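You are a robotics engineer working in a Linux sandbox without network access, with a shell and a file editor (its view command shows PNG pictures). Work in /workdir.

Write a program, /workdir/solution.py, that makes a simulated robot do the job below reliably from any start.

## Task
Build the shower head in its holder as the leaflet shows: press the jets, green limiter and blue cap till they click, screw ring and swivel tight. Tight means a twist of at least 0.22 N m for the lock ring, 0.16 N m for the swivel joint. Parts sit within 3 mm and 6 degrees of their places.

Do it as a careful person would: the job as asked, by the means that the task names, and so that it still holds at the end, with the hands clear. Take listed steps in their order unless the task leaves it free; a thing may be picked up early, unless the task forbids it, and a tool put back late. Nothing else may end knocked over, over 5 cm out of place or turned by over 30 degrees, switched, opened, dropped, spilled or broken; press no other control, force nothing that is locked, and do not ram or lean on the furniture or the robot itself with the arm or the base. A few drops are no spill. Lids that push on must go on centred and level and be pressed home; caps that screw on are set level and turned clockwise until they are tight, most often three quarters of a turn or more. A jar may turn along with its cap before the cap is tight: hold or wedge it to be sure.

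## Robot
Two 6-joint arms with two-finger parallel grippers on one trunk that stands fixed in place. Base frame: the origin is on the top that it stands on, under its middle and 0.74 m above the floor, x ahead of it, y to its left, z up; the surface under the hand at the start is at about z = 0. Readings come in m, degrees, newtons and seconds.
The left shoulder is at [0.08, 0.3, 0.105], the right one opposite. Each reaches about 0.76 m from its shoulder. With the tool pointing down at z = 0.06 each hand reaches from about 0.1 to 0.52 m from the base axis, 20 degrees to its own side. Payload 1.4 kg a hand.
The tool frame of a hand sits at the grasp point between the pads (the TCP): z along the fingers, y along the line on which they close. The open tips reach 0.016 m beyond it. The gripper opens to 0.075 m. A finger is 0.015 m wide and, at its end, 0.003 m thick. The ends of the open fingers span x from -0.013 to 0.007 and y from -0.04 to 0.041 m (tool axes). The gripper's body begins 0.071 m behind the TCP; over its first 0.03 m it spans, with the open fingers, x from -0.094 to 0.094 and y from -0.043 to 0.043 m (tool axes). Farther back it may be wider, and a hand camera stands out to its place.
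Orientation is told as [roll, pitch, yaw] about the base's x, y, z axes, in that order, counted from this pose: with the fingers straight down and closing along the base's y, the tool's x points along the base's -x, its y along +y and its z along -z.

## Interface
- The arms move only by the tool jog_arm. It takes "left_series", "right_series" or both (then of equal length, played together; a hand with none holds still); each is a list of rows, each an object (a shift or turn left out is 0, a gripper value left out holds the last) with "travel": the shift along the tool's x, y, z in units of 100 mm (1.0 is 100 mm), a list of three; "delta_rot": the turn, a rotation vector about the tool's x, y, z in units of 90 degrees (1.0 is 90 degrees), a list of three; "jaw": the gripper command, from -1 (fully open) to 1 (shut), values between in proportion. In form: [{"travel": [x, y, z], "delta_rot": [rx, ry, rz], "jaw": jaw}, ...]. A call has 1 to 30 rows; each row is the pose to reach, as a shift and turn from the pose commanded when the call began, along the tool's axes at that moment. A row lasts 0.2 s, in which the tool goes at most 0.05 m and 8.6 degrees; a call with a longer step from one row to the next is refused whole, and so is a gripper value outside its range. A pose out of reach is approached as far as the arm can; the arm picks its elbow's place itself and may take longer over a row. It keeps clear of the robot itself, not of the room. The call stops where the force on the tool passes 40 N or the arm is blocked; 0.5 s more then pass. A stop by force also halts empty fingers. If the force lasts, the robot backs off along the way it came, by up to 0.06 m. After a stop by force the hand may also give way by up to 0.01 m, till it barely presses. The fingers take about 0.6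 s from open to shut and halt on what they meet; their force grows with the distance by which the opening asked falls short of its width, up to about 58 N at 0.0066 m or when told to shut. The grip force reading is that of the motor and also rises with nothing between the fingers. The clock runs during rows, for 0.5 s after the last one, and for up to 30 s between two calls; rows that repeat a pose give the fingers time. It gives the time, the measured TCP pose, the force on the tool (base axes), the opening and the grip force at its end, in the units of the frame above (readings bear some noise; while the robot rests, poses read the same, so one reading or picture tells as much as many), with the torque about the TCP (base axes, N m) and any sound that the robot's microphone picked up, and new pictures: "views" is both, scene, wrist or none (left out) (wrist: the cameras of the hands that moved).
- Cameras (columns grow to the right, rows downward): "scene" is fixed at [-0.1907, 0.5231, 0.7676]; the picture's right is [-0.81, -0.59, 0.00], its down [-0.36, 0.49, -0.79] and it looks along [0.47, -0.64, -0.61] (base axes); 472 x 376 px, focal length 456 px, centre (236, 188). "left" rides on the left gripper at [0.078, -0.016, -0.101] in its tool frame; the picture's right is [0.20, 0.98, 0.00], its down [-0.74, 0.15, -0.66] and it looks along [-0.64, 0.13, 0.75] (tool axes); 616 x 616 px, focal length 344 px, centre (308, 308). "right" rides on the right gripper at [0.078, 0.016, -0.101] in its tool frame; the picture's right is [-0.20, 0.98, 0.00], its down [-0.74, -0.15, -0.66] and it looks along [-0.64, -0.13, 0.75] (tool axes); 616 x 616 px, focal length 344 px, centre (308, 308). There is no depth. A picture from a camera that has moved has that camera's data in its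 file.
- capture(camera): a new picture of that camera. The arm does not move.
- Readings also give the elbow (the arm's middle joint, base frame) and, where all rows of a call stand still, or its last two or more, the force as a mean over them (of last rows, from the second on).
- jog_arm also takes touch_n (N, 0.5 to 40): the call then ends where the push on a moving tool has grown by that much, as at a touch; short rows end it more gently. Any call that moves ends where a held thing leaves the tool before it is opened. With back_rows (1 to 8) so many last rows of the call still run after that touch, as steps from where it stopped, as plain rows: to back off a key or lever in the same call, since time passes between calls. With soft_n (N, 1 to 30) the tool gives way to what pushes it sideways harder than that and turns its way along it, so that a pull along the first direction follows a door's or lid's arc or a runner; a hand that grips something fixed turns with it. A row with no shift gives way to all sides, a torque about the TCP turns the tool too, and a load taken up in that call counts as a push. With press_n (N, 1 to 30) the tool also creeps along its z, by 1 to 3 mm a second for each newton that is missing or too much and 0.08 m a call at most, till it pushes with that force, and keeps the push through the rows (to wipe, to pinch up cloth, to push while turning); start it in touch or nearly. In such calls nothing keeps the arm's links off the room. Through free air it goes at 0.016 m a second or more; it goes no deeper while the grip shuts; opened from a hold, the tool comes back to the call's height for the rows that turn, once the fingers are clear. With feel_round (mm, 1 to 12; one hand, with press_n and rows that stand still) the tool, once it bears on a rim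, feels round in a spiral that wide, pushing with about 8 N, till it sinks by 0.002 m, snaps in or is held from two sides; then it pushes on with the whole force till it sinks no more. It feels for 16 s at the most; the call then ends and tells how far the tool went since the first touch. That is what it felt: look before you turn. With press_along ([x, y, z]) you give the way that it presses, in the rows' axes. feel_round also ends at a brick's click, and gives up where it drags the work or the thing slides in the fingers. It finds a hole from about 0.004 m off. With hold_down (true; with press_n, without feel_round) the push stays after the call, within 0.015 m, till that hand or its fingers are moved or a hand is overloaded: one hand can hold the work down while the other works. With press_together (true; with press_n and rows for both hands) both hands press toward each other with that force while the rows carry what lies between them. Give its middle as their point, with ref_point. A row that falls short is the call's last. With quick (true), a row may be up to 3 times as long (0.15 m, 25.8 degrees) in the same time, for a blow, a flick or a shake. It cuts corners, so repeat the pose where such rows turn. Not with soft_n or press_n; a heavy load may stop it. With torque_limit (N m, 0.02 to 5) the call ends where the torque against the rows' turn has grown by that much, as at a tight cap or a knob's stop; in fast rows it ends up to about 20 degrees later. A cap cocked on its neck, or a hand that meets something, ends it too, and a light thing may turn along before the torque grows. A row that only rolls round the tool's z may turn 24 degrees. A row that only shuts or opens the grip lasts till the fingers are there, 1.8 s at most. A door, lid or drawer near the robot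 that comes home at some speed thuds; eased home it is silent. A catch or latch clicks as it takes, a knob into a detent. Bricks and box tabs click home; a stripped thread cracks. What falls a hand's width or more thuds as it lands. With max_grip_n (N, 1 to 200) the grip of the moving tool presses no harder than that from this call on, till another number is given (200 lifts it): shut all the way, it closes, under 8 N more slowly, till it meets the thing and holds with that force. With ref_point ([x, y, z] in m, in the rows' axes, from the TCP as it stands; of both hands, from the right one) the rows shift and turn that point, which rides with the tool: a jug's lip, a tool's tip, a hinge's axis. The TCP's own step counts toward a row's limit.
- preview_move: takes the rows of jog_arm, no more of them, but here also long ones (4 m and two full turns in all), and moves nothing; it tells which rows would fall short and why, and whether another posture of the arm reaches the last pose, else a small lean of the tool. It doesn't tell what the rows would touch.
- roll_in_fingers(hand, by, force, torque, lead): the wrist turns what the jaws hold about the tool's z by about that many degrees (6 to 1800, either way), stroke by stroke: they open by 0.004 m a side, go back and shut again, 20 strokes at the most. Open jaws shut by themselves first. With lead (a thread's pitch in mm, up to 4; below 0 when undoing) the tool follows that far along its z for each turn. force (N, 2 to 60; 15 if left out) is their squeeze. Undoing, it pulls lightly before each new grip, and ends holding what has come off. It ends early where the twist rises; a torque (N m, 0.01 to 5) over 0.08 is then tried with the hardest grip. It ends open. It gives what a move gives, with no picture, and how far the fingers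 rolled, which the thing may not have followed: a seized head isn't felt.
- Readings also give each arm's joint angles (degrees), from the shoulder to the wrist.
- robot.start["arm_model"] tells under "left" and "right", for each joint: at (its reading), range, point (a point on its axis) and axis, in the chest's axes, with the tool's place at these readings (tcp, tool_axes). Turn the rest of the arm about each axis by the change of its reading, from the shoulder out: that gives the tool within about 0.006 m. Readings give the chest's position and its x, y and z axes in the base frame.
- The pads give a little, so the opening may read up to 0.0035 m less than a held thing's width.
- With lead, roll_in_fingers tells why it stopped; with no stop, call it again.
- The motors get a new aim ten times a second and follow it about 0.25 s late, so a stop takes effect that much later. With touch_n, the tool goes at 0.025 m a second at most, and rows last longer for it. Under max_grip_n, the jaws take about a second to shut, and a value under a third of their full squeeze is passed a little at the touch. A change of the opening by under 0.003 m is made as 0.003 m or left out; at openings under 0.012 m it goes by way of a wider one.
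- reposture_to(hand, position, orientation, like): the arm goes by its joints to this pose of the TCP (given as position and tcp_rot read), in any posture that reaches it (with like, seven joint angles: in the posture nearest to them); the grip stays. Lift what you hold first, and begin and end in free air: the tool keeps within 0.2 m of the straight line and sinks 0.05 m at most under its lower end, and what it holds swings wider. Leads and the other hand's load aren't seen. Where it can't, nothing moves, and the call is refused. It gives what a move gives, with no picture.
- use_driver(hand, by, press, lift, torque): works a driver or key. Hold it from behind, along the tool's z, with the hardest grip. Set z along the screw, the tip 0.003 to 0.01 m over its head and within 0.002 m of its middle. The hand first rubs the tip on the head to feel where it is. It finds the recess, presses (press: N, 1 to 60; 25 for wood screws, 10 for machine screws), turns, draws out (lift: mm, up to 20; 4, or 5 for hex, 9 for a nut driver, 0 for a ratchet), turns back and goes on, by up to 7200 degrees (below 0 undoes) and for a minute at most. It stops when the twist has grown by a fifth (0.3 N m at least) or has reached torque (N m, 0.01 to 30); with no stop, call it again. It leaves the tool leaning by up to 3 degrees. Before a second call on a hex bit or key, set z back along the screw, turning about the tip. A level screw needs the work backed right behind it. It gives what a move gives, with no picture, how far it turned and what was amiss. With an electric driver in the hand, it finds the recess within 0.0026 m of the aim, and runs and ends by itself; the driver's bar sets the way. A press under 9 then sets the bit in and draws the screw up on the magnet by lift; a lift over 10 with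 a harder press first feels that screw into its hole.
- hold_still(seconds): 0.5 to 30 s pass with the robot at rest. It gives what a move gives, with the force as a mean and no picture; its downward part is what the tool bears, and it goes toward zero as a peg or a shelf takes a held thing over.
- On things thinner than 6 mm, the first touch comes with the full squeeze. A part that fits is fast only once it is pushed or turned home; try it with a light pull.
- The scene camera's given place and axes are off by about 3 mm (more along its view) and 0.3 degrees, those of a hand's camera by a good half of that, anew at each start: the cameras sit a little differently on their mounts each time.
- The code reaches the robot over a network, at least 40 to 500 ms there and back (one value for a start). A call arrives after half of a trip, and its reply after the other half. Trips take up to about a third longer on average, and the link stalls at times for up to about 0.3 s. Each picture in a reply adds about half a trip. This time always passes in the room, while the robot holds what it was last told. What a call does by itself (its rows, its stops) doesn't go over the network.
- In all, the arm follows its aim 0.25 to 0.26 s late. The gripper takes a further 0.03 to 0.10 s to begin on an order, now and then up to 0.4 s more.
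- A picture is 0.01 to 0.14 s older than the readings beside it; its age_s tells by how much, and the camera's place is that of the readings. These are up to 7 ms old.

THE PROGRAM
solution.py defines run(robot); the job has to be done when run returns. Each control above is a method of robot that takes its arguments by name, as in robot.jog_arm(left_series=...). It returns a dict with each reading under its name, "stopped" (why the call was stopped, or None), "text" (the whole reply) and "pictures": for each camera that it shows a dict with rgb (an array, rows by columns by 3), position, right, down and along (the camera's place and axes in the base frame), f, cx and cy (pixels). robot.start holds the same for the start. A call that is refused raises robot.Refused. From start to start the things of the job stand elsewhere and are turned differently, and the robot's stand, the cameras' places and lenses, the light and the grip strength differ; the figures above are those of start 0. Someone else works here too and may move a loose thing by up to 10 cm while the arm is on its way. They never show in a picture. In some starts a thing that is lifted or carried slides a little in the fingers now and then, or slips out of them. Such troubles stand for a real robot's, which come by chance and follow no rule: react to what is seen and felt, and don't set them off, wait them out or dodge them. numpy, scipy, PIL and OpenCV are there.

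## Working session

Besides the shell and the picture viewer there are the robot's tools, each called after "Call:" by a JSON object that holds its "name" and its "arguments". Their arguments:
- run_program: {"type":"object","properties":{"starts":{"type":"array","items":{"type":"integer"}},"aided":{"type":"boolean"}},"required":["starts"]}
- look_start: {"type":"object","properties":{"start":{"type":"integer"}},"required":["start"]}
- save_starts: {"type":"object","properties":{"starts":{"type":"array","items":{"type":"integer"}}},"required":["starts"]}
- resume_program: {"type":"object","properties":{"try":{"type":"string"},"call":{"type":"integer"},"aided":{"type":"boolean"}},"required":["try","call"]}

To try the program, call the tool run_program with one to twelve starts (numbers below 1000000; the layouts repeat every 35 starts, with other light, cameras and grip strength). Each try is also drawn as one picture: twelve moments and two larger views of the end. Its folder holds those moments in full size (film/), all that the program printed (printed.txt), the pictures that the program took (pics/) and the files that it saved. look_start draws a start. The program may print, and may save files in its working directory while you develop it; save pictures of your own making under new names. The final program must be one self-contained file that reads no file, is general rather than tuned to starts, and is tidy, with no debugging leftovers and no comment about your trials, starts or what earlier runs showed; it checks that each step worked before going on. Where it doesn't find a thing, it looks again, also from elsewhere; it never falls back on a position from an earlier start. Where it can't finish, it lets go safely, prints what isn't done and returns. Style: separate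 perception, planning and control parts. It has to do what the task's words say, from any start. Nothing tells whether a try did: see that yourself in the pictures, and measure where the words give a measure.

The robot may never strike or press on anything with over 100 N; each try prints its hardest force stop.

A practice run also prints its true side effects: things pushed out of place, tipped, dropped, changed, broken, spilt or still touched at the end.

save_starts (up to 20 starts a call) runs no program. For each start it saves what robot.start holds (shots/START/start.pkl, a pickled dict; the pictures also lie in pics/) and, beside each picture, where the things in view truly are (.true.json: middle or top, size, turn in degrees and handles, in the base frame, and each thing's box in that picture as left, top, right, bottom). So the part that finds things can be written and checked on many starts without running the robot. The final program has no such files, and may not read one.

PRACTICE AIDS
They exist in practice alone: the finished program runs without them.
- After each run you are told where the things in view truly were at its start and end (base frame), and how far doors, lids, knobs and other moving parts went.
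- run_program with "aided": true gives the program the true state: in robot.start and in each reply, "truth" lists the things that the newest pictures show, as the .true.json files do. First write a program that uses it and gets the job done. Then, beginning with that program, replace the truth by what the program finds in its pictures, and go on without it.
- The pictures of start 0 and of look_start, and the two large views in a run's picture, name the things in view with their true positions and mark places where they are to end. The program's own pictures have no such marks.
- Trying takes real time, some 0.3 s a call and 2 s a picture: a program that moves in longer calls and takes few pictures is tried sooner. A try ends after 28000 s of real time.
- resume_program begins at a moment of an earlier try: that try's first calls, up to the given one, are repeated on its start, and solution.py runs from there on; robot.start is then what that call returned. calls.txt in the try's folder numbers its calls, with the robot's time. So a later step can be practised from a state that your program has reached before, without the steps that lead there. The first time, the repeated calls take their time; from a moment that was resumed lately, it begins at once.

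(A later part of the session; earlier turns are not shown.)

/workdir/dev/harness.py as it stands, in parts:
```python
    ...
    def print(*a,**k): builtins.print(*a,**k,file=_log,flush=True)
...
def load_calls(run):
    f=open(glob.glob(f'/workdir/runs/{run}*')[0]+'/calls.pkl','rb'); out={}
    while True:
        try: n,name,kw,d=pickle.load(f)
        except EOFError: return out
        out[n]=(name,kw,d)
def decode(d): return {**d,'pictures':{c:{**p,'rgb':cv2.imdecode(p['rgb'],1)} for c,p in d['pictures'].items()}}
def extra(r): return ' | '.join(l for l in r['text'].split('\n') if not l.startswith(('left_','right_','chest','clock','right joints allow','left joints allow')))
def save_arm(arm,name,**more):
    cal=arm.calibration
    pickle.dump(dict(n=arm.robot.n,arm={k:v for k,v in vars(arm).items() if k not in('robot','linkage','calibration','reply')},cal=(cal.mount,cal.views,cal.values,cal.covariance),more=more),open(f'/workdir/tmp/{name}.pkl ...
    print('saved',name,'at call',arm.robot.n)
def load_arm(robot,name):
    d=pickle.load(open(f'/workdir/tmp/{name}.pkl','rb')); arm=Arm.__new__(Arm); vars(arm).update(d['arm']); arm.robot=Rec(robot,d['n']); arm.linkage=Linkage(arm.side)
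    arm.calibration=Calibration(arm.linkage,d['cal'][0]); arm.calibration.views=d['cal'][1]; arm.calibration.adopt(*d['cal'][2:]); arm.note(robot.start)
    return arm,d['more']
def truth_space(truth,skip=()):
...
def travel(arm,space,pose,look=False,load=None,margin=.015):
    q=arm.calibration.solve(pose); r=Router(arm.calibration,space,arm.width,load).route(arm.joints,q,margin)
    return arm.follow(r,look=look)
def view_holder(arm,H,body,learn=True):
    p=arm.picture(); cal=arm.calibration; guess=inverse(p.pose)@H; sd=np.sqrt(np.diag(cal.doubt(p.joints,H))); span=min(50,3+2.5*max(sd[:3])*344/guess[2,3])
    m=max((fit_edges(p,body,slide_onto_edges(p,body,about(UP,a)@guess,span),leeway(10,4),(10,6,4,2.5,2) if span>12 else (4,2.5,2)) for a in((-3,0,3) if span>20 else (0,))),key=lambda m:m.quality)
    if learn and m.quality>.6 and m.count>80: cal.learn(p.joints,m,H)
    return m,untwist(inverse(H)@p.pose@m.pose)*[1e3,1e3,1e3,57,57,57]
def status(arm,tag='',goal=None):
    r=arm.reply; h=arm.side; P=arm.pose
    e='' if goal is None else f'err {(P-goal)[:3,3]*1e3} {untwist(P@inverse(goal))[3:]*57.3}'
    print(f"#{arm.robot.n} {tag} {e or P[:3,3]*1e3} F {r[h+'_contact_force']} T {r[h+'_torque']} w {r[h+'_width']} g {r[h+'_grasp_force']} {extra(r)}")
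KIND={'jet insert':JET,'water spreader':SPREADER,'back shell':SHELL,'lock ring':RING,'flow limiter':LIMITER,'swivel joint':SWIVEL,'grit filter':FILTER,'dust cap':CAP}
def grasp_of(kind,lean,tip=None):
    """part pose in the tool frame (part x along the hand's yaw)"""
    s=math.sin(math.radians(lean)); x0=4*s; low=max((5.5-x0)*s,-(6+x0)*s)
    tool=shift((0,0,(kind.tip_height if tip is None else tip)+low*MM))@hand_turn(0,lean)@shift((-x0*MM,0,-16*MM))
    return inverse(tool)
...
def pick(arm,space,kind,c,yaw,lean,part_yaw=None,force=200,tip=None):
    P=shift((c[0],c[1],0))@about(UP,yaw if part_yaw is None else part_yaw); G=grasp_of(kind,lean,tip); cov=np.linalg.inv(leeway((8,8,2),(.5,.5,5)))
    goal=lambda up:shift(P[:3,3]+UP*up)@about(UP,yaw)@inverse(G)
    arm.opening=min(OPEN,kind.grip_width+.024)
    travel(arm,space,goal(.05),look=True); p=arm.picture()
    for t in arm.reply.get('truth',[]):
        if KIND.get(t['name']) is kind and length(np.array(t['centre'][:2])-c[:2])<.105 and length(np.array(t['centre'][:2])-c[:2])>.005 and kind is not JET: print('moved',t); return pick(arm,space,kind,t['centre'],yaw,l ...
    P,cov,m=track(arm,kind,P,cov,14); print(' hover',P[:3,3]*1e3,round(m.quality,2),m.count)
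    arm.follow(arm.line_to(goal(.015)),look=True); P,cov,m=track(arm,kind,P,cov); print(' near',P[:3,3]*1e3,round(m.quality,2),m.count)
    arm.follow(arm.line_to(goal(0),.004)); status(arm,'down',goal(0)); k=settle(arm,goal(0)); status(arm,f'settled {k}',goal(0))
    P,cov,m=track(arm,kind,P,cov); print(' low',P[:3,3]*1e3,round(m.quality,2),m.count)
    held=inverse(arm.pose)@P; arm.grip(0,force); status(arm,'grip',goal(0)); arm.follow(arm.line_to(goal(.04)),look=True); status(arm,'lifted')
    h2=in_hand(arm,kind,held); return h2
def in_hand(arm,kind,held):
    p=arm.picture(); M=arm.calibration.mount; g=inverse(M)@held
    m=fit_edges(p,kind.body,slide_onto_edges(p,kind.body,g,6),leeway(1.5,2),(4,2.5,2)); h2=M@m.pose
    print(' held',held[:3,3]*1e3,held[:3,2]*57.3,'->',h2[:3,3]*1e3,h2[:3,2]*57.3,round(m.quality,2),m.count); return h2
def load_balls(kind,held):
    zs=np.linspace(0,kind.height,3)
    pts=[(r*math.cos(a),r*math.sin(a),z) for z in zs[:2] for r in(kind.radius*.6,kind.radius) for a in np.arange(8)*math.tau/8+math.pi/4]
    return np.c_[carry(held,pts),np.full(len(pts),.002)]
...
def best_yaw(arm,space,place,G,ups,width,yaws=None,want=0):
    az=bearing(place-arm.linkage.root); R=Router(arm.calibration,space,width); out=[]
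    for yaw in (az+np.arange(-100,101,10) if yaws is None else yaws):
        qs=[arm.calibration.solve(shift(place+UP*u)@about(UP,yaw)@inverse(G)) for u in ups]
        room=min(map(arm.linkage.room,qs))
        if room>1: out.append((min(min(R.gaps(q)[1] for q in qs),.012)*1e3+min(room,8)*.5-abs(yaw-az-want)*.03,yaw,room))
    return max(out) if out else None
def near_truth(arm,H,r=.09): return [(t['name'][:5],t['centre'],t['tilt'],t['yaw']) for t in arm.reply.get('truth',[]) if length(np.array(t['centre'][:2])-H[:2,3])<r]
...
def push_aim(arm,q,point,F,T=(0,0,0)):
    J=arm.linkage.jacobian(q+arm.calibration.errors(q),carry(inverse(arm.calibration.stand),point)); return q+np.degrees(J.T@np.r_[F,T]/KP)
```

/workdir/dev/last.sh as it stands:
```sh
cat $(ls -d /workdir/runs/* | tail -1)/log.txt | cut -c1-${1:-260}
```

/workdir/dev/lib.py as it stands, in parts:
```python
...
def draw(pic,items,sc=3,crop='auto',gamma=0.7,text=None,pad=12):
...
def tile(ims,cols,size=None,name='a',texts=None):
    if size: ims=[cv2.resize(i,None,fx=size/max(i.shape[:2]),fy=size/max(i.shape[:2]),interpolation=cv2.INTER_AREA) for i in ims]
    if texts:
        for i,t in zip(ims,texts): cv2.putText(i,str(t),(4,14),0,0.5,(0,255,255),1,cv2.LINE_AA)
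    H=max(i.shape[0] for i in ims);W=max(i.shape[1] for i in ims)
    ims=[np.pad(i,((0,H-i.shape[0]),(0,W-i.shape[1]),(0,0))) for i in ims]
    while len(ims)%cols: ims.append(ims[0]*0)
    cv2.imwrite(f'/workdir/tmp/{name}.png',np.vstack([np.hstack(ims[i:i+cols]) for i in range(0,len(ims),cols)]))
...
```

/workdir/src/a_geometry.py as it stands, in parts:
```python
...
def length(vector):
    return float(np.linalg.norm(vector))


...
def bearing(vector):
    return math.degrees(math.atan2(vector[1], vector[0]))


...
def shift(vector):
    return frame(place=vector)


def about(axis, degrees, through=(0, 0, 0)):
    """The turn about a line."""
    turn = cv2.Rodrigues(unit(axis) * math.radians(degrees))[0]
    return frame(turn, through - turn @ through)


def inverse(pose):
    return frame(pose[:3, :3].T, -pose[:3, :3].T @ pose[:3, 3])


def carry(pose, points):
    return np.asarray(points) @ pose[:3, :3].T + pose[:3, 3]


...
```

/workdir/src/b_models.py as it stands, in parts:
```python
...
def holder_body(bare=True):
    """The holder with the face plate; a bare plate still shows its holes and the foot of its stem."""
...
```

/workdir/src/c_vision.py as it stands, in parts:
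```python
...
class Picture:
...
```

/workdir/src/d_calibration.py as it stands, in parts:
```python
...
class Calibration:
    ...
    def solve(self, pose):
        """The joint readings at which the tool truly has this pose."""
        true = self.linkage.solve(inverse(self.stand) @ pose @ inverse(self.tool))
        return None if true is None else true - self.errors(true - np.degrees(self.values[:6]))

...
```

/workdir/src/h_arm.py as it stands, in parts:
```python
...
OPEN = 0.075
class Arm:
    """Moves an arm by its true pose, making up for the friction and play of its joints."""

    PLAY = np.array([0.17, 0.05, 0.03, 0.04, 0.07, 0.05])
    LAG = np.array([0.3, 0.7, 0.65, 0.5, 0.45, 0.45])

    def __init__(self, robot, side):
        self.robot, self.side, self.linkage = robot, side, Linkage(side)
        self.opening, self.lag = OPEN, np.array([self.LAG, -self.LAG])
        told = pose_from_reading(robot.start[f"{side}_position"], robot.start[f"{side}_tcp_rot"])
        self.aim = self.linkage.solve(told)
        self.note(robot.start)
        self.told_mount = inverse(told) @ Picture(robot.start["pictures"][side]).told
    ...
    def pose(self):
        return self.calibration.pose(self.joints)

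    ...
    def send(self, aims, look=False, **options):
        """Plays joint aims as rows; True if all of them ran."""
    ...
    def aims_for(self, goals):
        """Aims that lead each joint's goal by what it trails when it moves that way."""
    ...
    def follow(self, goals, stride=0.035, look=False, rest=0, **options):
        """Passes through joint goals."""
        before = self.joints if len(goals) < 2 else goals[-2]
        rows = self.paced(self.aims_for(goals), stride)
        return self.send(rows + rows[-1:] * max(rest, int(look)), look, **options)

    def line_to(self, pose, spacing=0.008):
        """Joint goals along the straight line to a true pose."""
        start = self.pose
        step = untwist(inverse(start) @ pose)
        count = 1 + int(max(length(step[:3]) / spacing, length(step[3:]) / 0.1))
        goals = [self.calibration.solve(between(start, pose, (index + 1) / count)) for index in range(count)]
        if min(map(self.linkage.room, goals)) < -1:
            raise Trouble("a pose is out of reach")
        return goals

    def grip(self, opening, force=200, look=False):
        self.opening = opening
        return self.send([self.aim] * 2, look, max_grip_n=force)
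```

View /workdir/tmp/a.png

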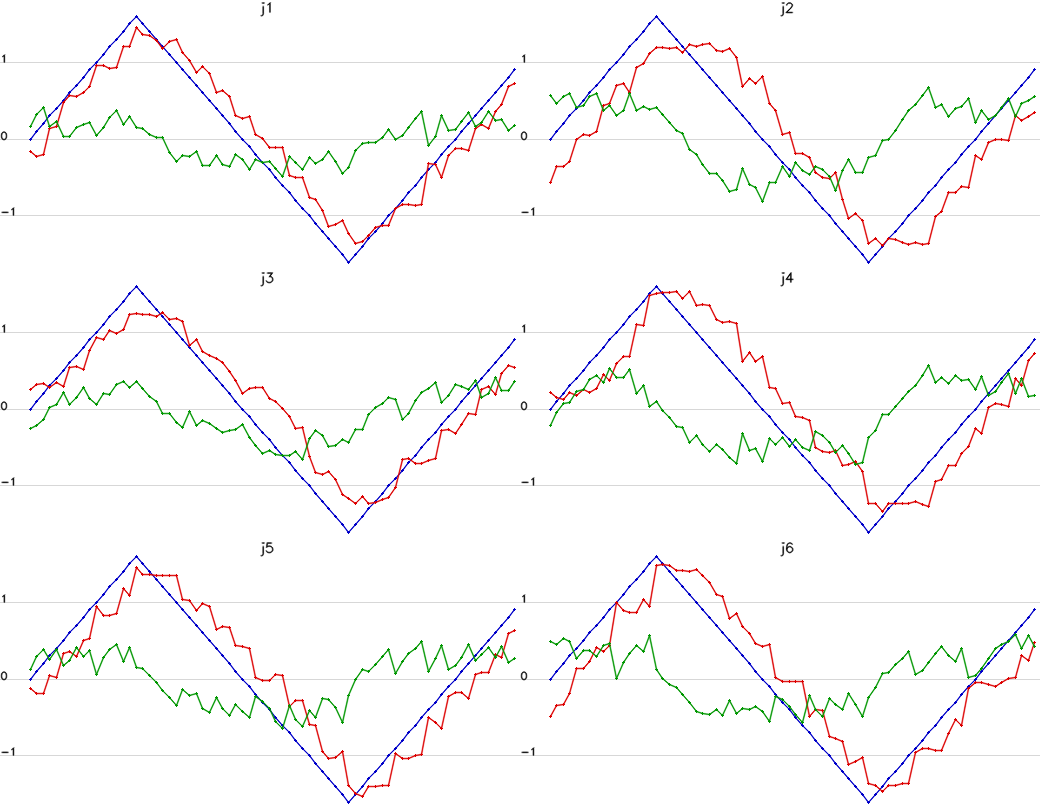

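```bash
cd /workdir; python3 - <<'E'
s=open('/workdir/src/h_arm.py').read()
s=s.replace("LAG = np.array([0.3, 0.7, 0.65, 0.5, 0.45, 0.45])","LAG = np.array([0.27, 0.52, 0.44, 0.42, 0.42, 0.38])")
s=s.replace('''    def line_to(''','''    def glide(self, goals, look=False, **options):
        """Passes through joint goals after a short run-up, so that each joint comes from one side only."""
        way = np.where(goals[-1] >= goals[0], 1, -1)
        lead, back = way * (self.LAG + self.PLAY), way * (self.LAG + self.PLAY + 0.25)
        rows = [goals[0] - back] * 2 + [goals[0] + lead] + [goal + lead for goal in goals]
        return self.send(rows + rows[-1:] * int(look), look, **options)

    def line_to(''')
open('/workdir/src/h_arm.py','w').write(s)
E
cat >> dev/harness.py <<'E'
class Job:
    def __init__(s,arm,kind,held,place,yaw,H): vars(s).update(locals()); s.place=np.array(place,float); s.off=np.zeros(3)
    def goal(s,up,turn=0): return shift(s.place+s.off+UP*up)@about(UP,s.yaw+turn)@inverse(s.held)
    def q(s,up,turn=0): return s.arm.calibration.solve(s.goal(up,turn))
    def part(s): return ((s.arm.pose@s.held)[:3,3]-s.place)*1e3
    def log(s,tag,r=.02):
        a=s.arm; R=a.reply; P=a.pose@s.held
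        print(f"#{a.robot.n} {tag} part {s.part()} ax {P[:2,2]*57} yaw {bearing(P[:,0])-s.yaw:.1f} F {R['right_contact_force']} T {R['right_torque']} w {R['right_width']} {extra(R)}",[t for t in near_truth(a,shift(s.place),r)][:4])
    def peck(s,depth=.006,n=10):
        for k in range(n):
            s.arm.glide([s.q(u) for u in np.linspace(.005,-depth,6)]); s.log('peck'); e=s.part()
            if e[2]<-3.2: return True
            s.off[:2]-=.5*e[:2]*MM
    def press(s,forces,look=False):
        q=s.arm.joints; p=(s.arm.pose@s.held)[:3,3]
        for F in forces:
            s.arm.send([push_aim(s.arm,q,p,-UP*F)]*2,look=look); s.log(f'press {F}')
            if 'heard' in s.arm.reply['text']: break
    def release(s,up=.03,open=.02):
        a=s.arm; a.send([a.reading]*2); a.grip(min(OPEN,s.kind.grip_width+open)); a.follow(a.line_to(shift(UP*up)@a.pose),look=True); s.log('released')
def fetch(arm,more,name,c,place,lean,space=None,body=None,yaws=None,part_yaw=None,pyaws=None,up=.02,tip=None,want=0):
    kind=KIND[name]; H=more['H']; space=space or truth_space(more['truth']); G=grasp_of(kind,lean,tip); c=np.array([c[0],c[1],0.])
    others=[t for t in more['truth'] if length(np.array(t['centre'][:2])-c[:2])>.01]; sp=truth_space(others); more['truth']=others
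    a=best_yaw(arm,sp,c,G,(0,.05),min(OPEN,kind.grip_width+.024),pyaws); b=best_yaw(arm,sp,np.array(place),G,(0,up),kind.grip_width+.02,yaws,want); print(name,a,b)
    held=pick(arm,space,kind,c,a[1],lean,part_yaw,tip=tip); job=Job(arm,kind,held,place,b[1]+(0 if part_yaw is None else part_yaw-a[1]),H)
    travel(arm,sp,job.goal(up),look=True,load=load_balls(kind,held),margin=.012)
    m,e=view_holder(arm,H,body or holder_body()); print('holder',round(m.quality,2),m.count,e); job.held=in_hand(arm,kind,held); return job
E
cat > solution.py <<'E'
exec(open('/workdir/dev/harness.py').read())
def run(robot):
    arm,more=load_arm(robot,'cal18'); H=more['H']
    for c,h in zip([(.34,-.027),(.472,-.317),(.432,-.168),(.411,-.001)],[(-1,1),(1,-1),(1,1),(-1,-1)]):
        job=fetch(arm,more,'jet insert',c,carry(H,(h[0]*.034,h[1]*.034,.02)),15)
        job.peck(); job.press((8,12,15,18,21)); job.release()
    save_arm(arm,'jets18',**more)
    job=fetch(arm,more,'water spreader',(.291,.082),carry(H,(0,0,.094)),20,up=.012)
    job.peck()
    for u in np.arange(-.015,-.075,-.01): arm.follow(arm.line_to(job.goal(u),.004),look=u<-.05); job.log(u)
    job.release(.06)
    save_arm(arm,'spread18',**more)
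E
```

```text
(no output)
```

Call:
{"name": "resume_program", "arguments": {"try": "015_start18", "call": 11, "aided": true}}

```text
start 18: the program ran to its end; ended at 156 s after 96 calls; force stops 0; side effects: none; picture: runs/017_start18/film.png
truly, at the start (base frame, m): water spreader middle [0.291, 0.082, 0.007], turned -106.0 degrees; back shell middle [0.327, -0.649, 0.024], turned -5.0 degrees; grit filter middle [0.252, -0.099, 0.011], turned -1.0 degrees; jet insert middle [0.472, -0.317, 0.01], turned 177.0 degrees; jet insert middle [0.34, -0.027, 0.01], turned 34.0 degrees; jet insert middle [0.432, -0.168, 0.01], turned -76.0 degrees; jet insert middle [0.411, -0.001, 0.01], turned 146.0 degrees; lock ring middle [0.234, -0.419, 0.006], turned -162.0 degrees; flow limiter middle [0.179, -0.552, 0.008], turned -127.0 degrees; swivel joint middle [0.154, -0.356, 0.016], turned -60.0 degrees; dust cap middle [0.236, -0.169, 0.009], turned 133.0 degrees; shower face plate middle [0.36, -0.308, 0.053], turned -90.0 degrees; leaflet middle [0.615, -0.281, 0.133], turned -92.0 degrees
truly, at the end (base frame, m): water spreader middle [0.359, -0.308, 0.041], turned -167.0 degrees; back shell middle [0.327, -0.649, 0.024], turned -5.0 degrees; grit filter middle [0.252, -0.099, 0.011], turned -1.0 degrees; jet insert middle [0.393, -0.342, 0.023], turned 161.0 degrees; jet insert middle [0.325, -0.274, 0.023], turned -56.0 degrees; jet insert middle [0.483, -0.085, 0.01], turned -76.0 degrees; jet insert middle [0.325, -0.342, 0.023], turned 146.0 degrees; lock ring middle [0.234, -0.419, 0.006], turned -162.0 degrees; flow limiter middle [0.179, -0.552, 0.008], turned -127.0 degrees; swivel joint middle [0.154, -0.356,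 0.016], turned -60.0 degrees; dust cap middle [0.236, -0.169, 0.009], turned 133.0 degrees; shower face plate middle [0.359, -0.308, 0.053], turned -90.0 degrees; leaflet middle [0.615, -0.281, 0.133], turned -92.0 degrees
```

```bash
cd /workdir; sh dev/last.sh 220 | grep -v -e '^ hover' -e '^ near' -e ' grip err' -e lifted -e ' down err'
```

```text
jet insert (np.float64(16.0), np.float64(44.274775700940744), np.float64(18.251901821735192)) (np.float64(14.33888024956614), np.float64(-44.417394243468934), np.float64(26.08412558012859))
#18 settled 3 err [-1.9   0.39 -0.28] [-0.06  0.29 -0.14] F [3.0, 3.1, -0.3] T [-0.05, 0.01, -0.04] w 0.046 g 0.0 
 low [339.01 -24.71   0.21] 0.86 89
 held [ 2.93 -1.64 28.82] [-14.26  -0.35 -55.5 ] -> [ 2.87 -0.09 29.43] [-13.41  -0.22 -55.71] 0.97 50
holder 0.84 232 [ 0.63  0.16  0.12 -0.15 -0.03  0.  ]
 held [ 2.87 -0.09 29.43] [-13.41  -0.22 -55.71] -> [ 3.65  0.19 28.01] [-12.81  -0.46 -55.85] 0.88 49
#23 peck part [ 0.28  0.01 -5.77] ax [0.11 0.23] yaw -0.0 F [-0.1, 0.4, 1.8] T [0.03, 0.04, 0.03] w 0.0203  [('jet i', [0.326, -0.274, 0.025], 2, -56.0)]
#24 press 8 part [ 0.1   1.21 -6.18] ax [0.15 0.27] yaw 0.2 F [0.3, -0.6, 6.3] T [-0.01, -0.05, 0.0] w 0.0203  [('jet i', [0.326, -0.274, 0.024], 2, -56.0)]
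#25 press 12 part [ 0.11  0.63 -6.78] ax [0.23 0.18] yaw -0.0 F [-0.2, -0.5, 10.9] T [0.0, -0.05, -0.01] w 0.0203  [('jet i', [0.326, -0.274, 0.024], 2, -56.0)]
#26 press 15 part [-0.18  1.06 -6.99] ax [0.37 0.17] yaw 0.1 F [0.4, -0.5, 13.4] T [-0.01, -0.04, 0.01] w 0.0203  [('jet i', [0.326, -0.274, 0.024], 2, -56.0)]
#27 press 18 part [-0.11  1.36 -8.  ] ax [0.36 0.34] yaw 0.2 F [0.5, -0.7, 17.3] T [0.03, -0.24, 0.01] w 0.0203 heard: snap [('jet i', [0.326, -0.274, 0.023], 2, -56.0)]
#30 released part [ 2.86  0.18 23.91] ax [-0.25  0.64] yaw 0.2 F [-0.3, -0.5, -0.9] T [-0.01, 0.03, 0.01] w 0.0424  [('jet i', [0.325, -0.274, 0.023], 0, -56.0)]
jet insert (np.float64(-2.6216865327108563), np.float64(-2.3628059076635615), np.float64(16.540341832463266)) (np.float64(15.333646104930388), np.float64(-17.167238728519763), np.float64(22.602920105303102))
#37 settled 3 err [-2.51  0.79 -0.03] [0.17 0.56 0.08] F [-3.7, 0.2, -0.5] T [-0.04, -0.09, -0.01] w 0.0464 g 0.1 
 low [ 473.43 -315.71   -0.53] 0.85 90
 held [ 1.4  -2.02 29.19] [-14.09  -0.07 -55.54] -> [-1.1  -0.02 28.9 ] [-13.11  -0.6  -55.78] 0.95 42
holder 0.68 259 [-0.41  0.88 -0.08 -0.12  0.04 -0.05]
 held [-1.1  -0.02 28.9 ] [-13.11  -0.6  -55.78] -> [-1.01  0.04 28.76] [-12.62  -0.75 -55.89] 0.8 42
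#42 peck part [ 0.96  0.18 -5.71] ax [-0.19 -0.09] yaw 0.0 F [-0.5, 0.0, 1.1] T [-0.03, 0.03, 0.06] w 0.0205  [('jet i', [0.393, -0.341, 0.026], 1, 161.0)]
#43 press 8 part [ 0.58 -0.9  -7.23] ax [-0.07 -0.03] yaw -0.2 F [0.8, 0.9, 5.5] T [-0.01, -0.05, 0.02] w 0.0205  [('jet i', [0.393, -0.341, 0.024], 1, 161.0)]
#44 press 12 part [ 0.42 -0.12 -7.72] ax [-0.07 -0.02] yaw -0.1 F [1.2, -0.3, 9.1] T [0.01, -0.09, 0.01] w 0.0205  [('jet i', [0.393, -0.341, 0.024], 1, 161.0)]
#45 press 15 part [ 0.34  0.91 -8.25] ax [ 0.03 -0.05] yaw 0.1 F [-0.3, 0.0, 12.3] T [0.03, -0.13, 0.02] w 0.0205  [('jet i', [0.393, -0.341, 0.024], 1, 161.0)]
#46 press 18 part [ 0.16  1.07 -9.3 ] ax [ 0.24 -0.02] yaw 0.1 F [-1.2, 0.1, 14.6] T [0.13, -0.28, 0.0] w 0.0205 heard: snap [('jet i', [0.393, -0.342, 0.023], 1, 161.0)]
#49 released part [ 2.24  2.2  21.43] ax [-0.39 -0.32] yaw 0.2 F [0.4, -0.3, -0.3] T [0.01, -0.02, -0.05] w 0.0416  [('jet i', [0.393, -0.343, 0.023], 0, 161.0)]
jet insert (np.float64(16.0), np.float64(19.536654938128382), np.float64(17.989084172664246)) (np.float64(15.332684685395432), np.float64(14.451174002886566), np.float64(22.71203751172151))
#56 settled 3 err [ 0.53 -0.59 -0.03] [ 0.03  0.04 -0.12] F [0.4, -0.5, -1.0] T [0.05, -0.01, 0.03] w 0.0456 g 0.0 
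 low [ 425.56 -167.02   -3.89] 0.03 90
 held [ 4.84  0.7  28.64] [-16.64  -0.75 -54.83] -> [ 7.67 -0.45 30.05] [-17.57  -0.49 -54.54] 0.02 75
holder 0.76 259 [ 0.4   0.83 -0.27  0.22  0.05 -0.24]
 held [ 7.67 -0.45 30.05] [-17.57  -0.49 -54.54] -> [ 7.73 -3.36 29.77] [-17.57  -0.03 -54.54] 0.11 74
#61 peck part [-0.34  1.25 -5.26] ax [0.02 0.43] yaw 0.1 F [0.6, -0.5, 0.6] T [0.02, 0.04, -0.02] w 0.0  []
#62 press 8 part [ -9.25  -0.68 -13.31] ax [2.16 0.5 ] yaw -0.0 F [-0.7, 0.1, 4.8] T [0.0, -0.02, 0.05] w 0.0  []
#63 press 12 part [ -9.75   0.18 -13.62] ax [2.26 0.56] yaw 0.0 F [-1.2, 0.0, 7.2] T [-0.01, -0.02, 0.01] w 0.0  []
#64 press 15 part [ -9.9   -0.88 -13.82] ax [2.28 0.45] yaw -0.1 F [0.6, -0.2, 9.6] T [-0.01, 0.05, -0.03] w 0.0  []
#65 press 18 part [-10.29  -0.88 -14.15] ax [2.47 0.52] yaw -0.1 F [-0.3, -0.4, 13.8] T [0.02, -0.02, -0.03] w 0.0  []
#66 press 21 part [-10.72  -0.02 -14.45] ax [2.47 0.55] yaw 0.1 F [2.1, 0.2, 17.3] T [0.05, 0.03, 0.05] w 0.0  []
#69 released part [-6.28 -4.39 17.25] ax [2.   0.99] yaw -0.4 F [0.1, -0.1, -1.8] T [-0.02, -0.06, 0.02] w 0.0416  []
jet insert (np.float64(16.0), np.float64(40.426078740099136), np.float64(11.522816733719887)) (np.float64(13.169184796188894), np.float64(41.02737338510361), np.float64(26.064941780356328))
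#72 settled 0 err [ 0.12 -0.06  0.11] [-0.08 -0.03  0.48] F [-0.6, 0.0, 1.4] T [0.0, -0.01, 0.0] w 0.0456 g 0.1 
 low [412.38   0.56  -0.62] 0.88 89
 held [ 4.42  0.72 29.12] [-14.33  -0.1  -55.48] -> [ 3.94 -0.06 29.62] [-13.64   0.05 -55.65] 0.95 53
holder 0.63 254 [-0.44 -1.59  0.63 -0.19  0.06 -0.13]
 held [ 3.94 -0.06 29.62] [-13.64   0.05 -55.65] -> [ 4.42  0.14 28.77] [-13.35  -0.17 -55.72] 0.82 52
#77 peck part [ 0.08 -0.62 -1.09] ax [0.18 0.03] yaw -0.1 F [0.3, 0.7, 8.4] T [-0.01, 0.01, 0.01] w 0.0203  [('jet i', [0.325, -0.345, 0.03], 2, 146.0)]
#78 peck part [ 0.29  1.03 -5.19] ax [-0.2  -0.34] yaw 0.1 F [0.5, 0.9, 1.2] T [-0.02, 0.07, -0.04] w 0.0203  [('jet i', [0.325, -0.343, 0.025], 1, 146.0)]
#79 press 8 part [ 0.46  2.4  -6.53] ax [ 0.14 -0.36] yaw 0.3 F [0.8, 0.8, 6.3] T [0.03, -0.06, 0.02] w 0.0203  [('jet i', [0.325, -0.342, 0.024], 1, 146.0)]
#80 press 12 part [ 0.33  2.47 -6.93] ax [ 0.2  -0.44] yaw 0.3 F [0.2, 0.8, 9.5] T [0.03, -0.07, 0.03] w 0.0203  [('jet i', [0.325, -0.342, 0.024], 1, 146.0)]
#81 press 15 part [ 0.03  0.91 -7.14] ax [ 0.19 -0.44] yaw 0.0 F [0.1, 0.2, 11.2] T [0.04, -0.07, 0.02] w 0.0203  [('jet i', [0.325, -0.342, 0.024], 1, 146.0)]
#82 press 18 part [-0.2   0.98 -7.44] ax [ 0.25 -0.53] yaw 0.0 F [1.4, -0.1, 14.8] T [0.03, -0.04, -0.01] w 0.0203  [('jet i', [0.325, -0.342, 0.024], 1, 146.0)]
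#83 press 21 part [-0.62  0.71 -8.6 ] ax [ 0.03 -0.61] yaw -0.1 F [-0.2, -0.3, 17.1] T [0.14, -0.12, -0.05] w 0.0203 heard: snap [('jet i', [0.325, -0.342, 0.023], 1, 146.0)]
#86 released part [ 2.07  1.17 23.63] ax [-0.48 -0.39] yaw 0.2 F [-0.8, 0.9, -2.1] T [0.02, 0.0, 0.0] w 0.0424  [('jet i', [0.325, -0.342, 0.023], 0, 146.0)]
saved jets18 at call 86
water spreader (np.float64(16.0), np.float64(58.838141293212544), np.float64(16.046525699368956)) (np.float64(16.0), np.float64(-1.5275254422129285), np.float64(23.149191149001826))
#93 settled 3 err [-1.23 -0.94 -1.51] [-0.27  0.27 -0.02] F [-1.1, -1.9, -1.6] T [0.04, -0.04, 0.0] w 0.0562 g 0.0 
 low [291.05  83.95   0.46] 0.6 180
 held [ 2.16 -0.76 22.06] [-19.21  -0.15 -53.98] -> [ 3.43  0.22 23.04] [-19.45  -0.55 -53.9 ] 0.66 162
holder 0.51 334 [ 0.02  0.08 -0.35 -0.26 -0.13 -0.06]
 held [ 3.43  0.22 23.04] [-19.45  -0.55 -53.9 ] -> [ 3.44  0.16 23.11] [-19.36  -0.47 -53.93] 0.64 164
#98 peck part [ 0.25  0.38 -6.73] ax [ 0.11 -0.25] yaw 0.2 F [-0.8, 0.6, -0.4] T [0.03, 0.0, 0.03] w 0.0296  [('water', [0.359, -0.309, 0.095], 0, -167.0), ('showe', [0.359, -0.308, 0.053], 0, -90.0)]
#99 -0.015 part [ -0.03  -0.05 -16.46] ax [ 0.51 -0.07] yaw -0.2 F [0.6, 0.4, 0.2] T [-0.02, 0.04, 0.05] w 0.0296  [('water', [0.359, -0.308, 0.085], 0, -167.0), ('showe', [0.359, -0.308, 0.053], 0, -90.0)]
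#100 -0.025 part [  0.1    0.   -25.44] ax [0.14 0.02] yaw -0.1 F [0.8, -0.6, 0.6] T [0.01, 0.06, -0.02] w 0.0296  [('water', [0.359, -0.308, 0.076], 0, -167.0), ('showe', [0.359, -0.308, 0.053], 0, -90.0)]
#101 -0.035 part [  0.13   0.11 -36.45] ax [0.23 0.05] yaw 0.0 F [1.0, -1.0, 1.1] T [-0.08, 0.06, -0.03] w 0.0296  [('water', [0.359, -0.308, 0.065], 0, -167.0), ('showe', [0.359, -0.308, 0.053], 0, -90.0)]
#102 -0.045000000000000005 part [ -0.19   0.09 -46.88] ax [0.34 0.14] yaw 0.1 F [-0.2, 0.0, 0.7] T [-0.03, 0.03, 0.01] w 0.0296  [('water', [0.359, -0.308, 0.055], 0, -167.0), ('showe', [0.359, -0.308, 0.053], 0, -90.0)]
#103 -0.05500000000000001 part [ -0.11   0.56 -57.15] ax [0.33 0.15] yaw 0.3 F [-0.6, -0.6, 0.7] T [0.03, 0.01, -0.06] w 0.0296  [('water', [0.359, -0.308, 0.044], 0, -166.0), ('showe', [0.359, -0.308, 0.053], 0, -90.0)]
#104 -0.065 part [  0.43   0.78 -60.44] ax [-0.06 -0.19] yaw -0.1 F [-0.7, 0.1, 8.1] T [0.05, 0.11, 0.02] w 0.0296  [('water', [0.359, -0.308, 0.041], 0, -167.0), ('showe', [0.359, -0.308, 0.053], 0, -90.0)]
#107 released part [1.03 0.36 0.1 ] ax [-0.29 -0.26] yaw -0.2 F [0.2, 0.0, -1.8] T [-0.03, 0.0, -0.02] w 0.0517  [('water', [0.359, -0.308, 0.041], 0, -167.0), ('showe', [0.359, -0.308, 0.053], 0, -90.0)]
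saved spread18 at call 107
```

```bash
cd /workdir; python3 - <<'E'
s=open('/workdir/dev/harness.py').read()
s=s.replace('''[t for t in near_truth(a,shift(s.place),r)][:4])''','''[t[1:] for t in near_truth(a,shift(s.place),r) if t[0] in (s.tname,)][:2])''').replace("s.off=np.zeros(3)","s.off=np.zeros(3); s.tname=[k for k,v in KIND.items() if v is kind][0][:5]")
s=s.replace("print(name,a,b)","print(name,np.array(a),np.array(b))")
s=s.replace("print(' hover',P[:3,3]*1e3,round(m.quality,2),m.count)","pass").replace("; print(' near',P[:3,3]*1e3,round(m.quality,2),m.count)","").replace("status(arm,'down',goal(0)); ","").replace("status(arm,'grip',goal(0)); ","").replace("; status(arm,'lifted')","").replace("; status(arm,f'settled {k}',goal(0))","")
open('/workdir/dev/harness.py','w').write(s)
E
cat > solution.py <<'E'
exec(open('/workdir/dev/harness.py').read())
def run(robot):
    arm,more=load_arm(robot,'jets18'); H=more['H']
    job=fetch(arm,more,'jet insert',(.483,-.085),carry(H,(.034,.034,.02)),15)
    job.peck(); job.press((12,15,18,21)); job.release()
    job=fetch(arm,more,'water spreader',(.291,.082),carry(H,(0,0,.094)),20,up=.012)
    job.peck(); arm.follow(arm.line_to(job.goal(-.062),.004),stride=.006); job.log('down'); job.release(.06)
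    save_arm(arm,'spread18',**more)
    job=fetch(arm,more,'back shell',(.327,-.649),carry(H,(0,0,.094)),20,up=.012,part_yaw=-5,pyaws=[-35],yaws=[-30])
    save_arm(arm,'shellheld18',held=job.held,**more)
    for u in np.arange(-.02,-.085,-.006): arm.follow(arm.line_to(job.goal(u),.004),look=True); job.log(round(u*1e3))
    job.release(.05)
    save_arm(arm,'shell18',**more)
    job=fetch(arm,more,'lock ring',(.234,-.419),carry(H,(0,0,.094)),15,up=.012,body=holder_body(False),want=50)
    save_arm(arm,'ringheld18',held=job.held,yaw=job.yaw,**more)
    for u in np.arange(0,-.04,-.004):
        arm.follow(arm.line_to(job.goal(u),.004),look=True); job.log(round(u*1e3))
        if job.part()[2]>u*1e3+4: break
E
```

```text
(no output)
```

Call:
{"name": "resume_program", "arguments": {"try": "017_start18", "call": 86, "aided": true}}

```text
start 18: the program ran to its end; ended at 242 s after 78 calls; force stops 0; side effects: sh collar is still touched; picture: runs/018_start18/film.png
truly, at the start (base frame, m): water spreader middle [0.291, 0.082, 0.007], turned -106.0 degrees; back shell middle [0.327, -0.649, 0.024], turned -5.0 degrees; grit filter middle [0.252, -0.099, 0.011], turned -1.0 degrees; jet insert middle [0.472, -0.317, 0.01], turned 177.0 degrees; jet insert middle [0.34, -0.027, 0.01], turned 34.0 degrees; jet insert middle [0.432, -0.168, 0.01], turned -76.0 degrees; jet insert middle [0.411, -0.001, 0.01], turned 146.0 degrees; lock ring middle [0.234, -0.419, 0.006], turned -162.0 degrees; flow limiter middle [0.179, -0.552, 0.008], turned -127.0 degrees; swivel joint middle [0.154, -0.356, 0.016], turned -60.0 degrees; dust cap middle [0.236, -0.169, 0.009], turned 133.0 degrees; shower face plate middle [0.36, -0.308, 0.053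], turned -90.0 degrees; leaflet middle [0.615, -0.281, 0.133], turned -92.0 degrees
truly, at the end (base frame, m): back shell middle [0.36, -0.309, 0.044], turned 0.0 degrees; grit filter middle [0.252, -0.099, 0.011], turned -1.0 degrees; lock ring middle [0.359, -0.309, 0.08], turned -79.0 degrees; flow limiter middle [0.179, -0.552, 0.008], turned -127.0 degrees; swivel joint middle [0.154, -0.356, 0.016], turned -60.0 degrees; dust cap middle [0.236, -0.169, 0.009], turned 133.0 degrees; shower face plate middle [0.359, -0.309, 0.053], turned -90.0 degrees; leaflet middle [0.615, -0.281, 0.133], turned -92.0 degrees
```

```bash
cd /workdir; sh dev/last.sh 200
```

```text
jet insert [ 0.66 16.94  9.66] [15.33 14.45 22.72]
 low [483.99 -84.3   -0.37] 0.84 88
 held [ 4.2  -0.29 30.54] [-14.33  -0.25 -55.48] -> [ 3.78  0.09 31.16] [-13.68  -0.17 -55.64] 0.93 54
holder 0.68 269 [ 0.28  0.6  -0.22 -0.02 -0.01 -0.05]
 held [ 3.78  0.09 31.16] [-13.68  -0.17 -55.64] -> [ 3.84  0.16 31.11] [-13.44  -0.16 -55.7 ] 0.86 53
#98 peck part [ 0.92 -0.12 -5.73] ax [-0.09  0.05] yaw 0.0 F [0.2, -0.4, 0.5] T [0.03, 0.0, -0.02] w 0.0203  [([0.393, -0.275, 0.025], 1, -79.0)]
#99 press 12 part [ 0.65 -1.37 -7.75] ax [0.13 0.1 ] yaw -0.2 F [-0.8, -0.2, 10.7] T [0.04, -0.1, -0.01] w 0.0203  [([0.393, -0.275, 0.024], 1, -79.0)]
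#100 press 15 part [ 0.49 -1.12 -8.16] ax [0.26 0.01] yaw -0.3 F [-0.1, 0.6, 13.4] T [0.01, -0.08, 0.0] w 0.0203  [([0.393, -0.275, 0.024], 1, -79.0)]
#101 press 18 part [ 0.46 -0.4  -9.09] ax [ 0.47 -0.05] yaw -0.1 F [-0.8, 0.8, 15.3] T [-0.05, -0.2, 0.0] w 0.0203 heard: snap [([0.393, -0.274, 0.023], 1, -79.0)]
#104 released part [ 1.83 -0.63 21.21] ax [ 0.13 -0.05] yaw -0.2 F [0.5, 0.5, -0.6] T [0.0, -0.06, 0.0] w 0.0424  [([0.393, -0.274, 0.023], 0, -79.0)]
water spreader [16.   58.84 16.04] [16.   -1.53 23.14]
 low [291.3   83.51   1.14] 0.63 180
 held [ 3.43  1.21 21.39] [-19.47  -0.23 -53.89] -> [ 3.82  0.13 20.91] [-19.73  -0.09 -53.79] 0.63 158
holder 0.46 331 [-0.09 -0.36  0.35  0.09 -0.25  0.  ]
 held [ 3.82  0.13 20.91] [-19.73  -0.09 -53.79] -> [ 3.72  0.13 21.17] [-19.54  -0.05 -53.87] 0.69 158
#116 peck part [ 0.   -0.55 -6.94] ax [ 0.18 -0.05] yaw 0.3 F [0.3, 0.6, 1.1] T [-0.03, 0.04, -0.02] w 0.0291  [([0.359, -0.309, 0.094], 0, -161.0)]
#117 down part [ -0.05   0.18 -60.3 ] ax [0.21 0.11] yaw -0.0 F [-0.7, -0.7, 5.2] T [0.05, 0.03, 0.03] w 0.0289  [([0.359, -0.308, 0.041], 0, -162.0)]
#120 released part [ 0.54 -0.93  0.1 ] ax [0.09 0.16] yaw -0.2 F [1.1, 0.0, -0.5] T [-0.01, 0.0, -0.02] w 0.0519  [([0.359, -0.308, 0.041], 0, -162.0)]
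saved spread18 at call 120
back shell [ 15.47 -35.    14.9 ] [ 15.15 -30.    20.3 ]
 low [ 327.12 -648.54    0.41] 0.4 287
 held [17.79  0.01 53.79] [-19.66   0.14 -53.82] -> [18.99 -0.25 53.01] [-20.34   0.2  -53.57] 0.4 267
holder 0.25 281 [-0.02 -1.26  0.42 -0.89 -1.48 -0.02]
 held [18.99 -0.25 53.01] [-20.34   0.2  -53.57] -> [19.05 -0.26 52.92] [-20.39   0.26 -53.55] 0.58 267
saved shellheld18 at call 131
#132 -20 part [ -2.47   0.78 -21.43] ax [ 0.81 -0.1 ] yaw -0.2 F [1.3, 1.1, 0.7] T [-0.01, 0.01, -0.02] w 0.0348  [([0.358, -0.307, 0.096], 0, 0.0)]
#133 -26 part [ -2.46  -0.74 -27.53] ax [0.52 0.25] yaw -0.1 F [0.9, 0.0, -0.1] T [0.02, 0.02, -0.05] w 0.0348  [([0.358, -0.309, 0.09], 0, 0.0)]
#134 -32 part [ -1.72   0.12 -31.35] ax [ 0.38 -0.08] yaw 0.2 F [0.0, -0.3, 0.2] T [0.02, 0.04, 0.01] w 0.0348  [([0.358, -0.308, 0.086], 0, 0.0)]
#135 -38 part [ -0.41  -1.11 -37.55] ax [ 0.02 -0.09] yaw -0.2 F [1.4, 1.0, -0.5] T [0.0, 0.01, -0.01] w 0.0348  [([0.359, -0.309, 0.081], 0, 0.0)]
#136 -44 part [ -1.15  -0.96 -47.01] ax [0.44 0.05] yaw -0.2 F [0.6, 0.0, -0.7] T [0.02, 0.03, 0.01] w 0.0348  [([0.359, -0.309, 0.071], 0, 0.0)]
#137 -50 part [ -1.11  -0.28 -51.01] ax [0.5  0.18] yaw 0.0 F [1.2, -0.4, 0.2] T [0.04, 0.01, 0.03] w 0.0348  [([0.359, -0.308, 0.067], 0, 0.0)]
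#138 -56 part [ -0.34   0.11 -55.73] ax [0.16 0.07] yaw -0.3 F [1.8, 0.7, 0.8] T [-0.04, 0.01, 0.01] w 0.0348  [([0.359, -0.308, 0.062], 0, -1.0)]
#139 -62 part [ -0.84  -0.49 -64.89] ax [ 0.13 -0.11] yaw 0.2 F [0.0, 0.6, 0.2] T [-0.02, 0.02, -0.02] w 0.0348  [([0.359, -0.308, 0.053], 0, 0.0)]
#140 -68 part [ -1.16  -0.33 -71.01] ax [0.5  0.13] yaw -0.2 F [1.3, 0.5, 0.2] T [0.02, 0.07, 0.06] w 0.0348  [([0.359, -0.308, 0.047], 0, -1.0)]
#141 -74 part [ -0.25   0.22 -73.61] ax [0.17 0.14] yaw 0.3 F [1.3, -0.5, 0.5] T [0.0, 0.0, 0.0] w 0.0348  [([0.359, -0.308, 0.044], 0, 0.0)]
#142 -80 part [  0.47   0.16 -73.69] ax [0. 0.] yaw 0.2 F [-0.8, 1.2, 7.0] T [-0.09, 0.15, 0.07] w 0.0348  [([0.36, -0.308, 0.044], 0, 0.0)]
#145 released part [  0.65  -0.68 -23.27] ax [-0.19  0.11] yaw 0.1 F [-0.8, -1.1, -0.6] T [0.02, -0.06, -0.01] w 0.0578  [([0.36, -0.308, 0.044], 0, 0.0)]
saved shell18 at call 145
lock ring [ 16.   -34.37  29.28] [16.   48.47 20.  ]
 low [ 235.05 -419.09   -0.41] 0.7 127
 held [ 0.61 -0.17 18.57] [-14.36   0.13 -55.47] -> [ 0.39 -0.03 19.26] [-13.27  -0.05 -55.74] 0.83 88
holder 0.78 86 [ 0.54  0.68 -0.2   0.04  0.15  0.07]
 held [ 0.39 -0.03 19.26] [-13.27  -0.05 -55.74] -> [ 0.31 -0.   19.38] [-12.94  -0.11 -55.82] 0.82 88
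saved ringheld18 at call 156
#157 0 part [-0.49  1.19 -1.9 ] ax [ 0.56 -0.16] yaw 0.3 F [1.1, -0.7, -0.3] T [0.02, 0.04, -0.06] w 0.0346  [([0.358, -0.309, 0.1], 2, -79.0)]
#158 -4 part [ 1.01  0.76 -3.5 ] ax [-0.06 -0.12] yaw -0.2 F [1.0, 1.6, -0.6] T [0.02, 0.06, 0.03] w 0.0346  [([0.359, -0.309, 0.098], 1, -79.0)]
#159 -8 part [ 0.78  0.83 -9.17] ax [-0.23 -0.14] yaw -0.1 F [2.6, 1.5, 0.4] T [-0.02, 0.0, -0.03] w 0.0346  [([0.359, -0.309, 0.092], 1, -79.0)]
#160 -12 part [  0.72   0.73 -14.52] ax [-0.34 -0.14] yaw -0.1 F [-0.7, 0.8, -0.2] T [0.03, 0.01, 0.0] w 0.0346  [([0.359, -0.309, 0.087], 1, -79.0)]
#161 -16 part [  0.69   0.96 -18.3 ] ax [ 0.05 -0.25] yaw -0.0 F [0.9, 1.5, 0.8] T [0.01, 0.01, -0.01] w 0.0346  [([0.359, -0.309, 0.083], 1, -79.0)]
#162 -20 part [  1.43   0.83 -22.47] ax [-0.12 -0.13] yaw 0.0 F [2.1, -0.1, 0.5] T [0.19, 0.18, -0.03] w 0.0346  [([0.359, -0.309, 0.079], 0, -79.0)]
#163 -24 part [  1.15   0.83 -22.59] ax [-0.06 -0.13] yaw 0.0 F [4.0, 0.3, 3.7] T [0.28, 0.4, -0.02] w 0.0346  [([0.359, -0.309, 0.079], 0, -79.0)]
#164 -28 part [  1.17   0.79 -22.6 ] ax [-0.4  -0.36] yaw -0.1 F [2.8, -0.2, 5.0] T [0.21, 0.49, -0.01] w 0.0346  [([0.359, -0.309, 0.08], 0, -79.0)]
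```

```bash
cd /workdir; cat >> dev/harness.py <<'E'
def pics(run,ns,crop=(150,100,470,420),sc=1.5,cols=3,cam='right',gamma=.7):
    C=load_calls(run); ims=[]
    for n in ns:
        p=Picture(decode(C[n][2])['pictures'][cam]); ims.append(draw(p,[],sc=sc,crop=crop,gamma=gamma,text=str(n)))
    tile(ims,cols)
E
cat > tmp/t1.py <<'E'
exec(open('/workdir/dev/harness.py').read())
pics('018',[120,131,142,145,156,164],crop=(100,20,520,440),sc=1)
E
python3 tmp/t1.py
cat > solution.py <<'E'
exec(open('/workdir/dev/harness.py').read())
def run(robot):
    arm,more=load_arm(robot,'ringheld18'); H=more['H']
    job=Job(arm,RING,more.pop('held'),carry(H,(0,0,.094)),more.pop('yaw'),H)
    arm.follow(arm.line_to(job.goal(-.019),.003),stride=.004); job.log('near')
    arm.follow(arm.line_to(job.goal(-.0235),.003),look=True); job.log('on')
    for stroke in range(7):
        for turn in range(-10,-101,-10):
            z=job.part()[2]*MM; q=job.q(z-.0002,turn); arm.send([push_aim(arm,arm.aims_for([q])[0],job.place+UP*z,-UP*3)]*2,look=turn%50==0)
            if turn%20==0 or abs(arm.reply['right_torque'][2])>.08: job.log(f'turn {turn}')
            if arm.reply['right_torque'][2]>.3: break
        z=job.part()[2]*MM; tight=arm.reply['right_torque'][2]>.3
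        arm.send([arm.reading]*2); arm.grip(.05)
        if tight: break
        arm.follow([job.q(z+.002,t) for t in range(-90,1,10)]); arm.follow([job.q(z,0)]); job.log('back'); arm.grip(0); job.log('grip')
    arm.follow(arm.line_to(shift(UP*.035)@arm.pose),look=True); job.log('end')
    save_arm(arm,'ring18',**more)
E
```

```text
(no output)
```

View /workdir/tmp/a.png

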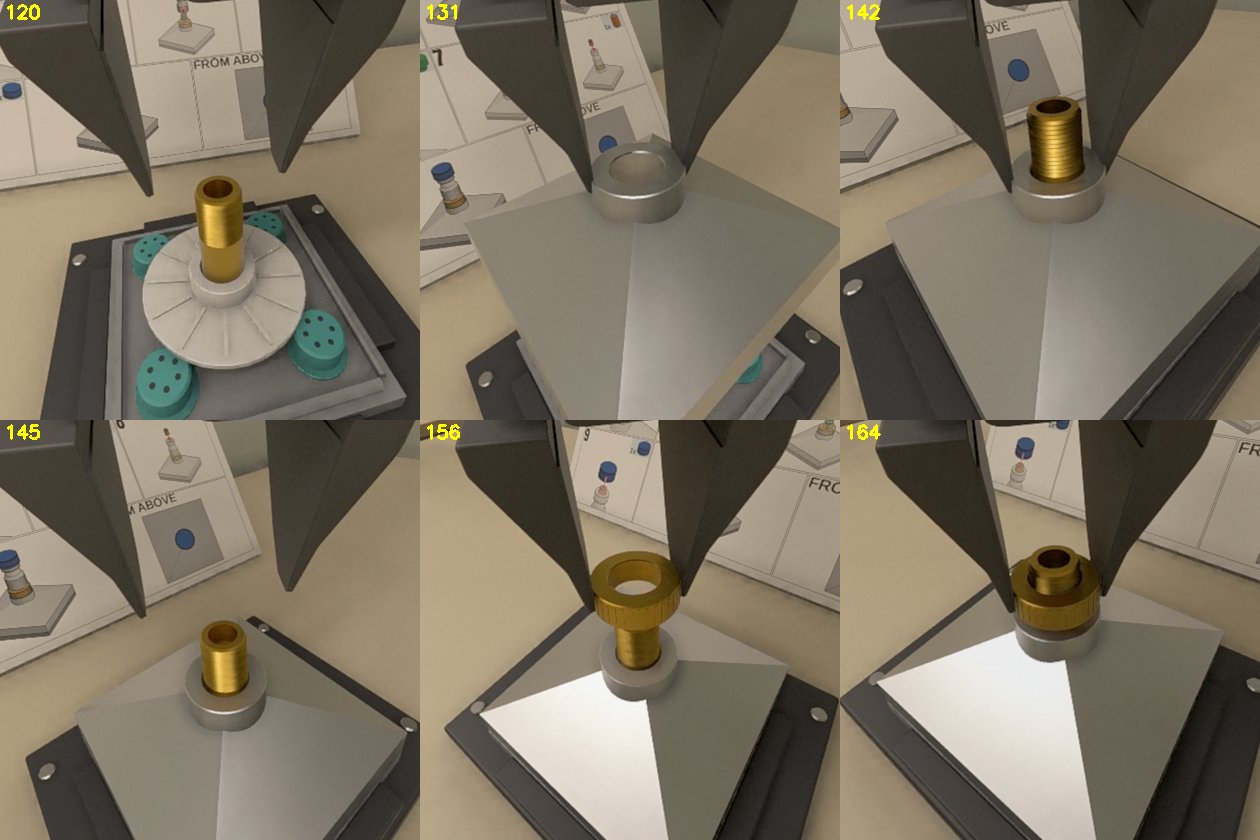

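Call:
{"name": "resume_program", "arguments": {"try": "018_start18", "call": 156, "aided": true}}

```text
start 18: the program ran to its end; ended at 348 s after 83 calls; force stops 0; side effects: none; picture: runs/019_start18/film.png
truly, at the start (base frame, m): water spreader middle [0.291, 0.082, 0.007], turned -106.0 degrees; back shell middle [0.327, -0.649, 0.024], turned -5.0 degrees; grit filter middle [0.252, -0.099, 0.011], turned -1.0 degrees; jet insert middle [0.472, -0.317, 0.01], turned 177.0 degrees; jet insert middle [0.34, -0.027, 0.01], turned 34.0 degrees; jet insert middle [0.432, -0.168, 0.01], turned -76.0 degrees; jet insert middle [0.411, -0.001, 0.01], turned 146.0 degrees; lock ring middle [0.234, -0.419, 0.006], turned -162.0 degrees; flow limiter middle [0.179, -0.552, 0.008], turned -127.0 degrees; swivel joint middle [0.154, -0.356, 0.016], turned -60.0 degrees; dust cap middle [0.236, -0.169, 0.009], turned 133.0 degrees; shower face plate middle [0.36, -0.308, 0.053], turned -90.0 degrees; leaflet middle [0.615, -0.281, 0.133], turned -92.0 degrees
truly, at the end (base frame, m): back shell middle [0.36, -0.308, 0.044], turned -1.0 degrees; grit filter middle [0.252, -0.099, 0.011], turned -1.0 degrees; lock ring middle [0.36, -0.308, 0.077], turned 134.0 degrees; flow limiter middle [0.179, -0.552, 0.008], turned -127.0 degrees; swivel joint middle [0.154, -0.356, 0.016], turned -60.0 degrees; dust cap middle [0.236, -0.169, 0.009], turned 133.0 degrees; shower face plate middle [0.36, -0.308, 0.053], turned -91.0 degrees; leaflet middle [0.615, -0.281, 0.133], turned -92.0 degrees
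```

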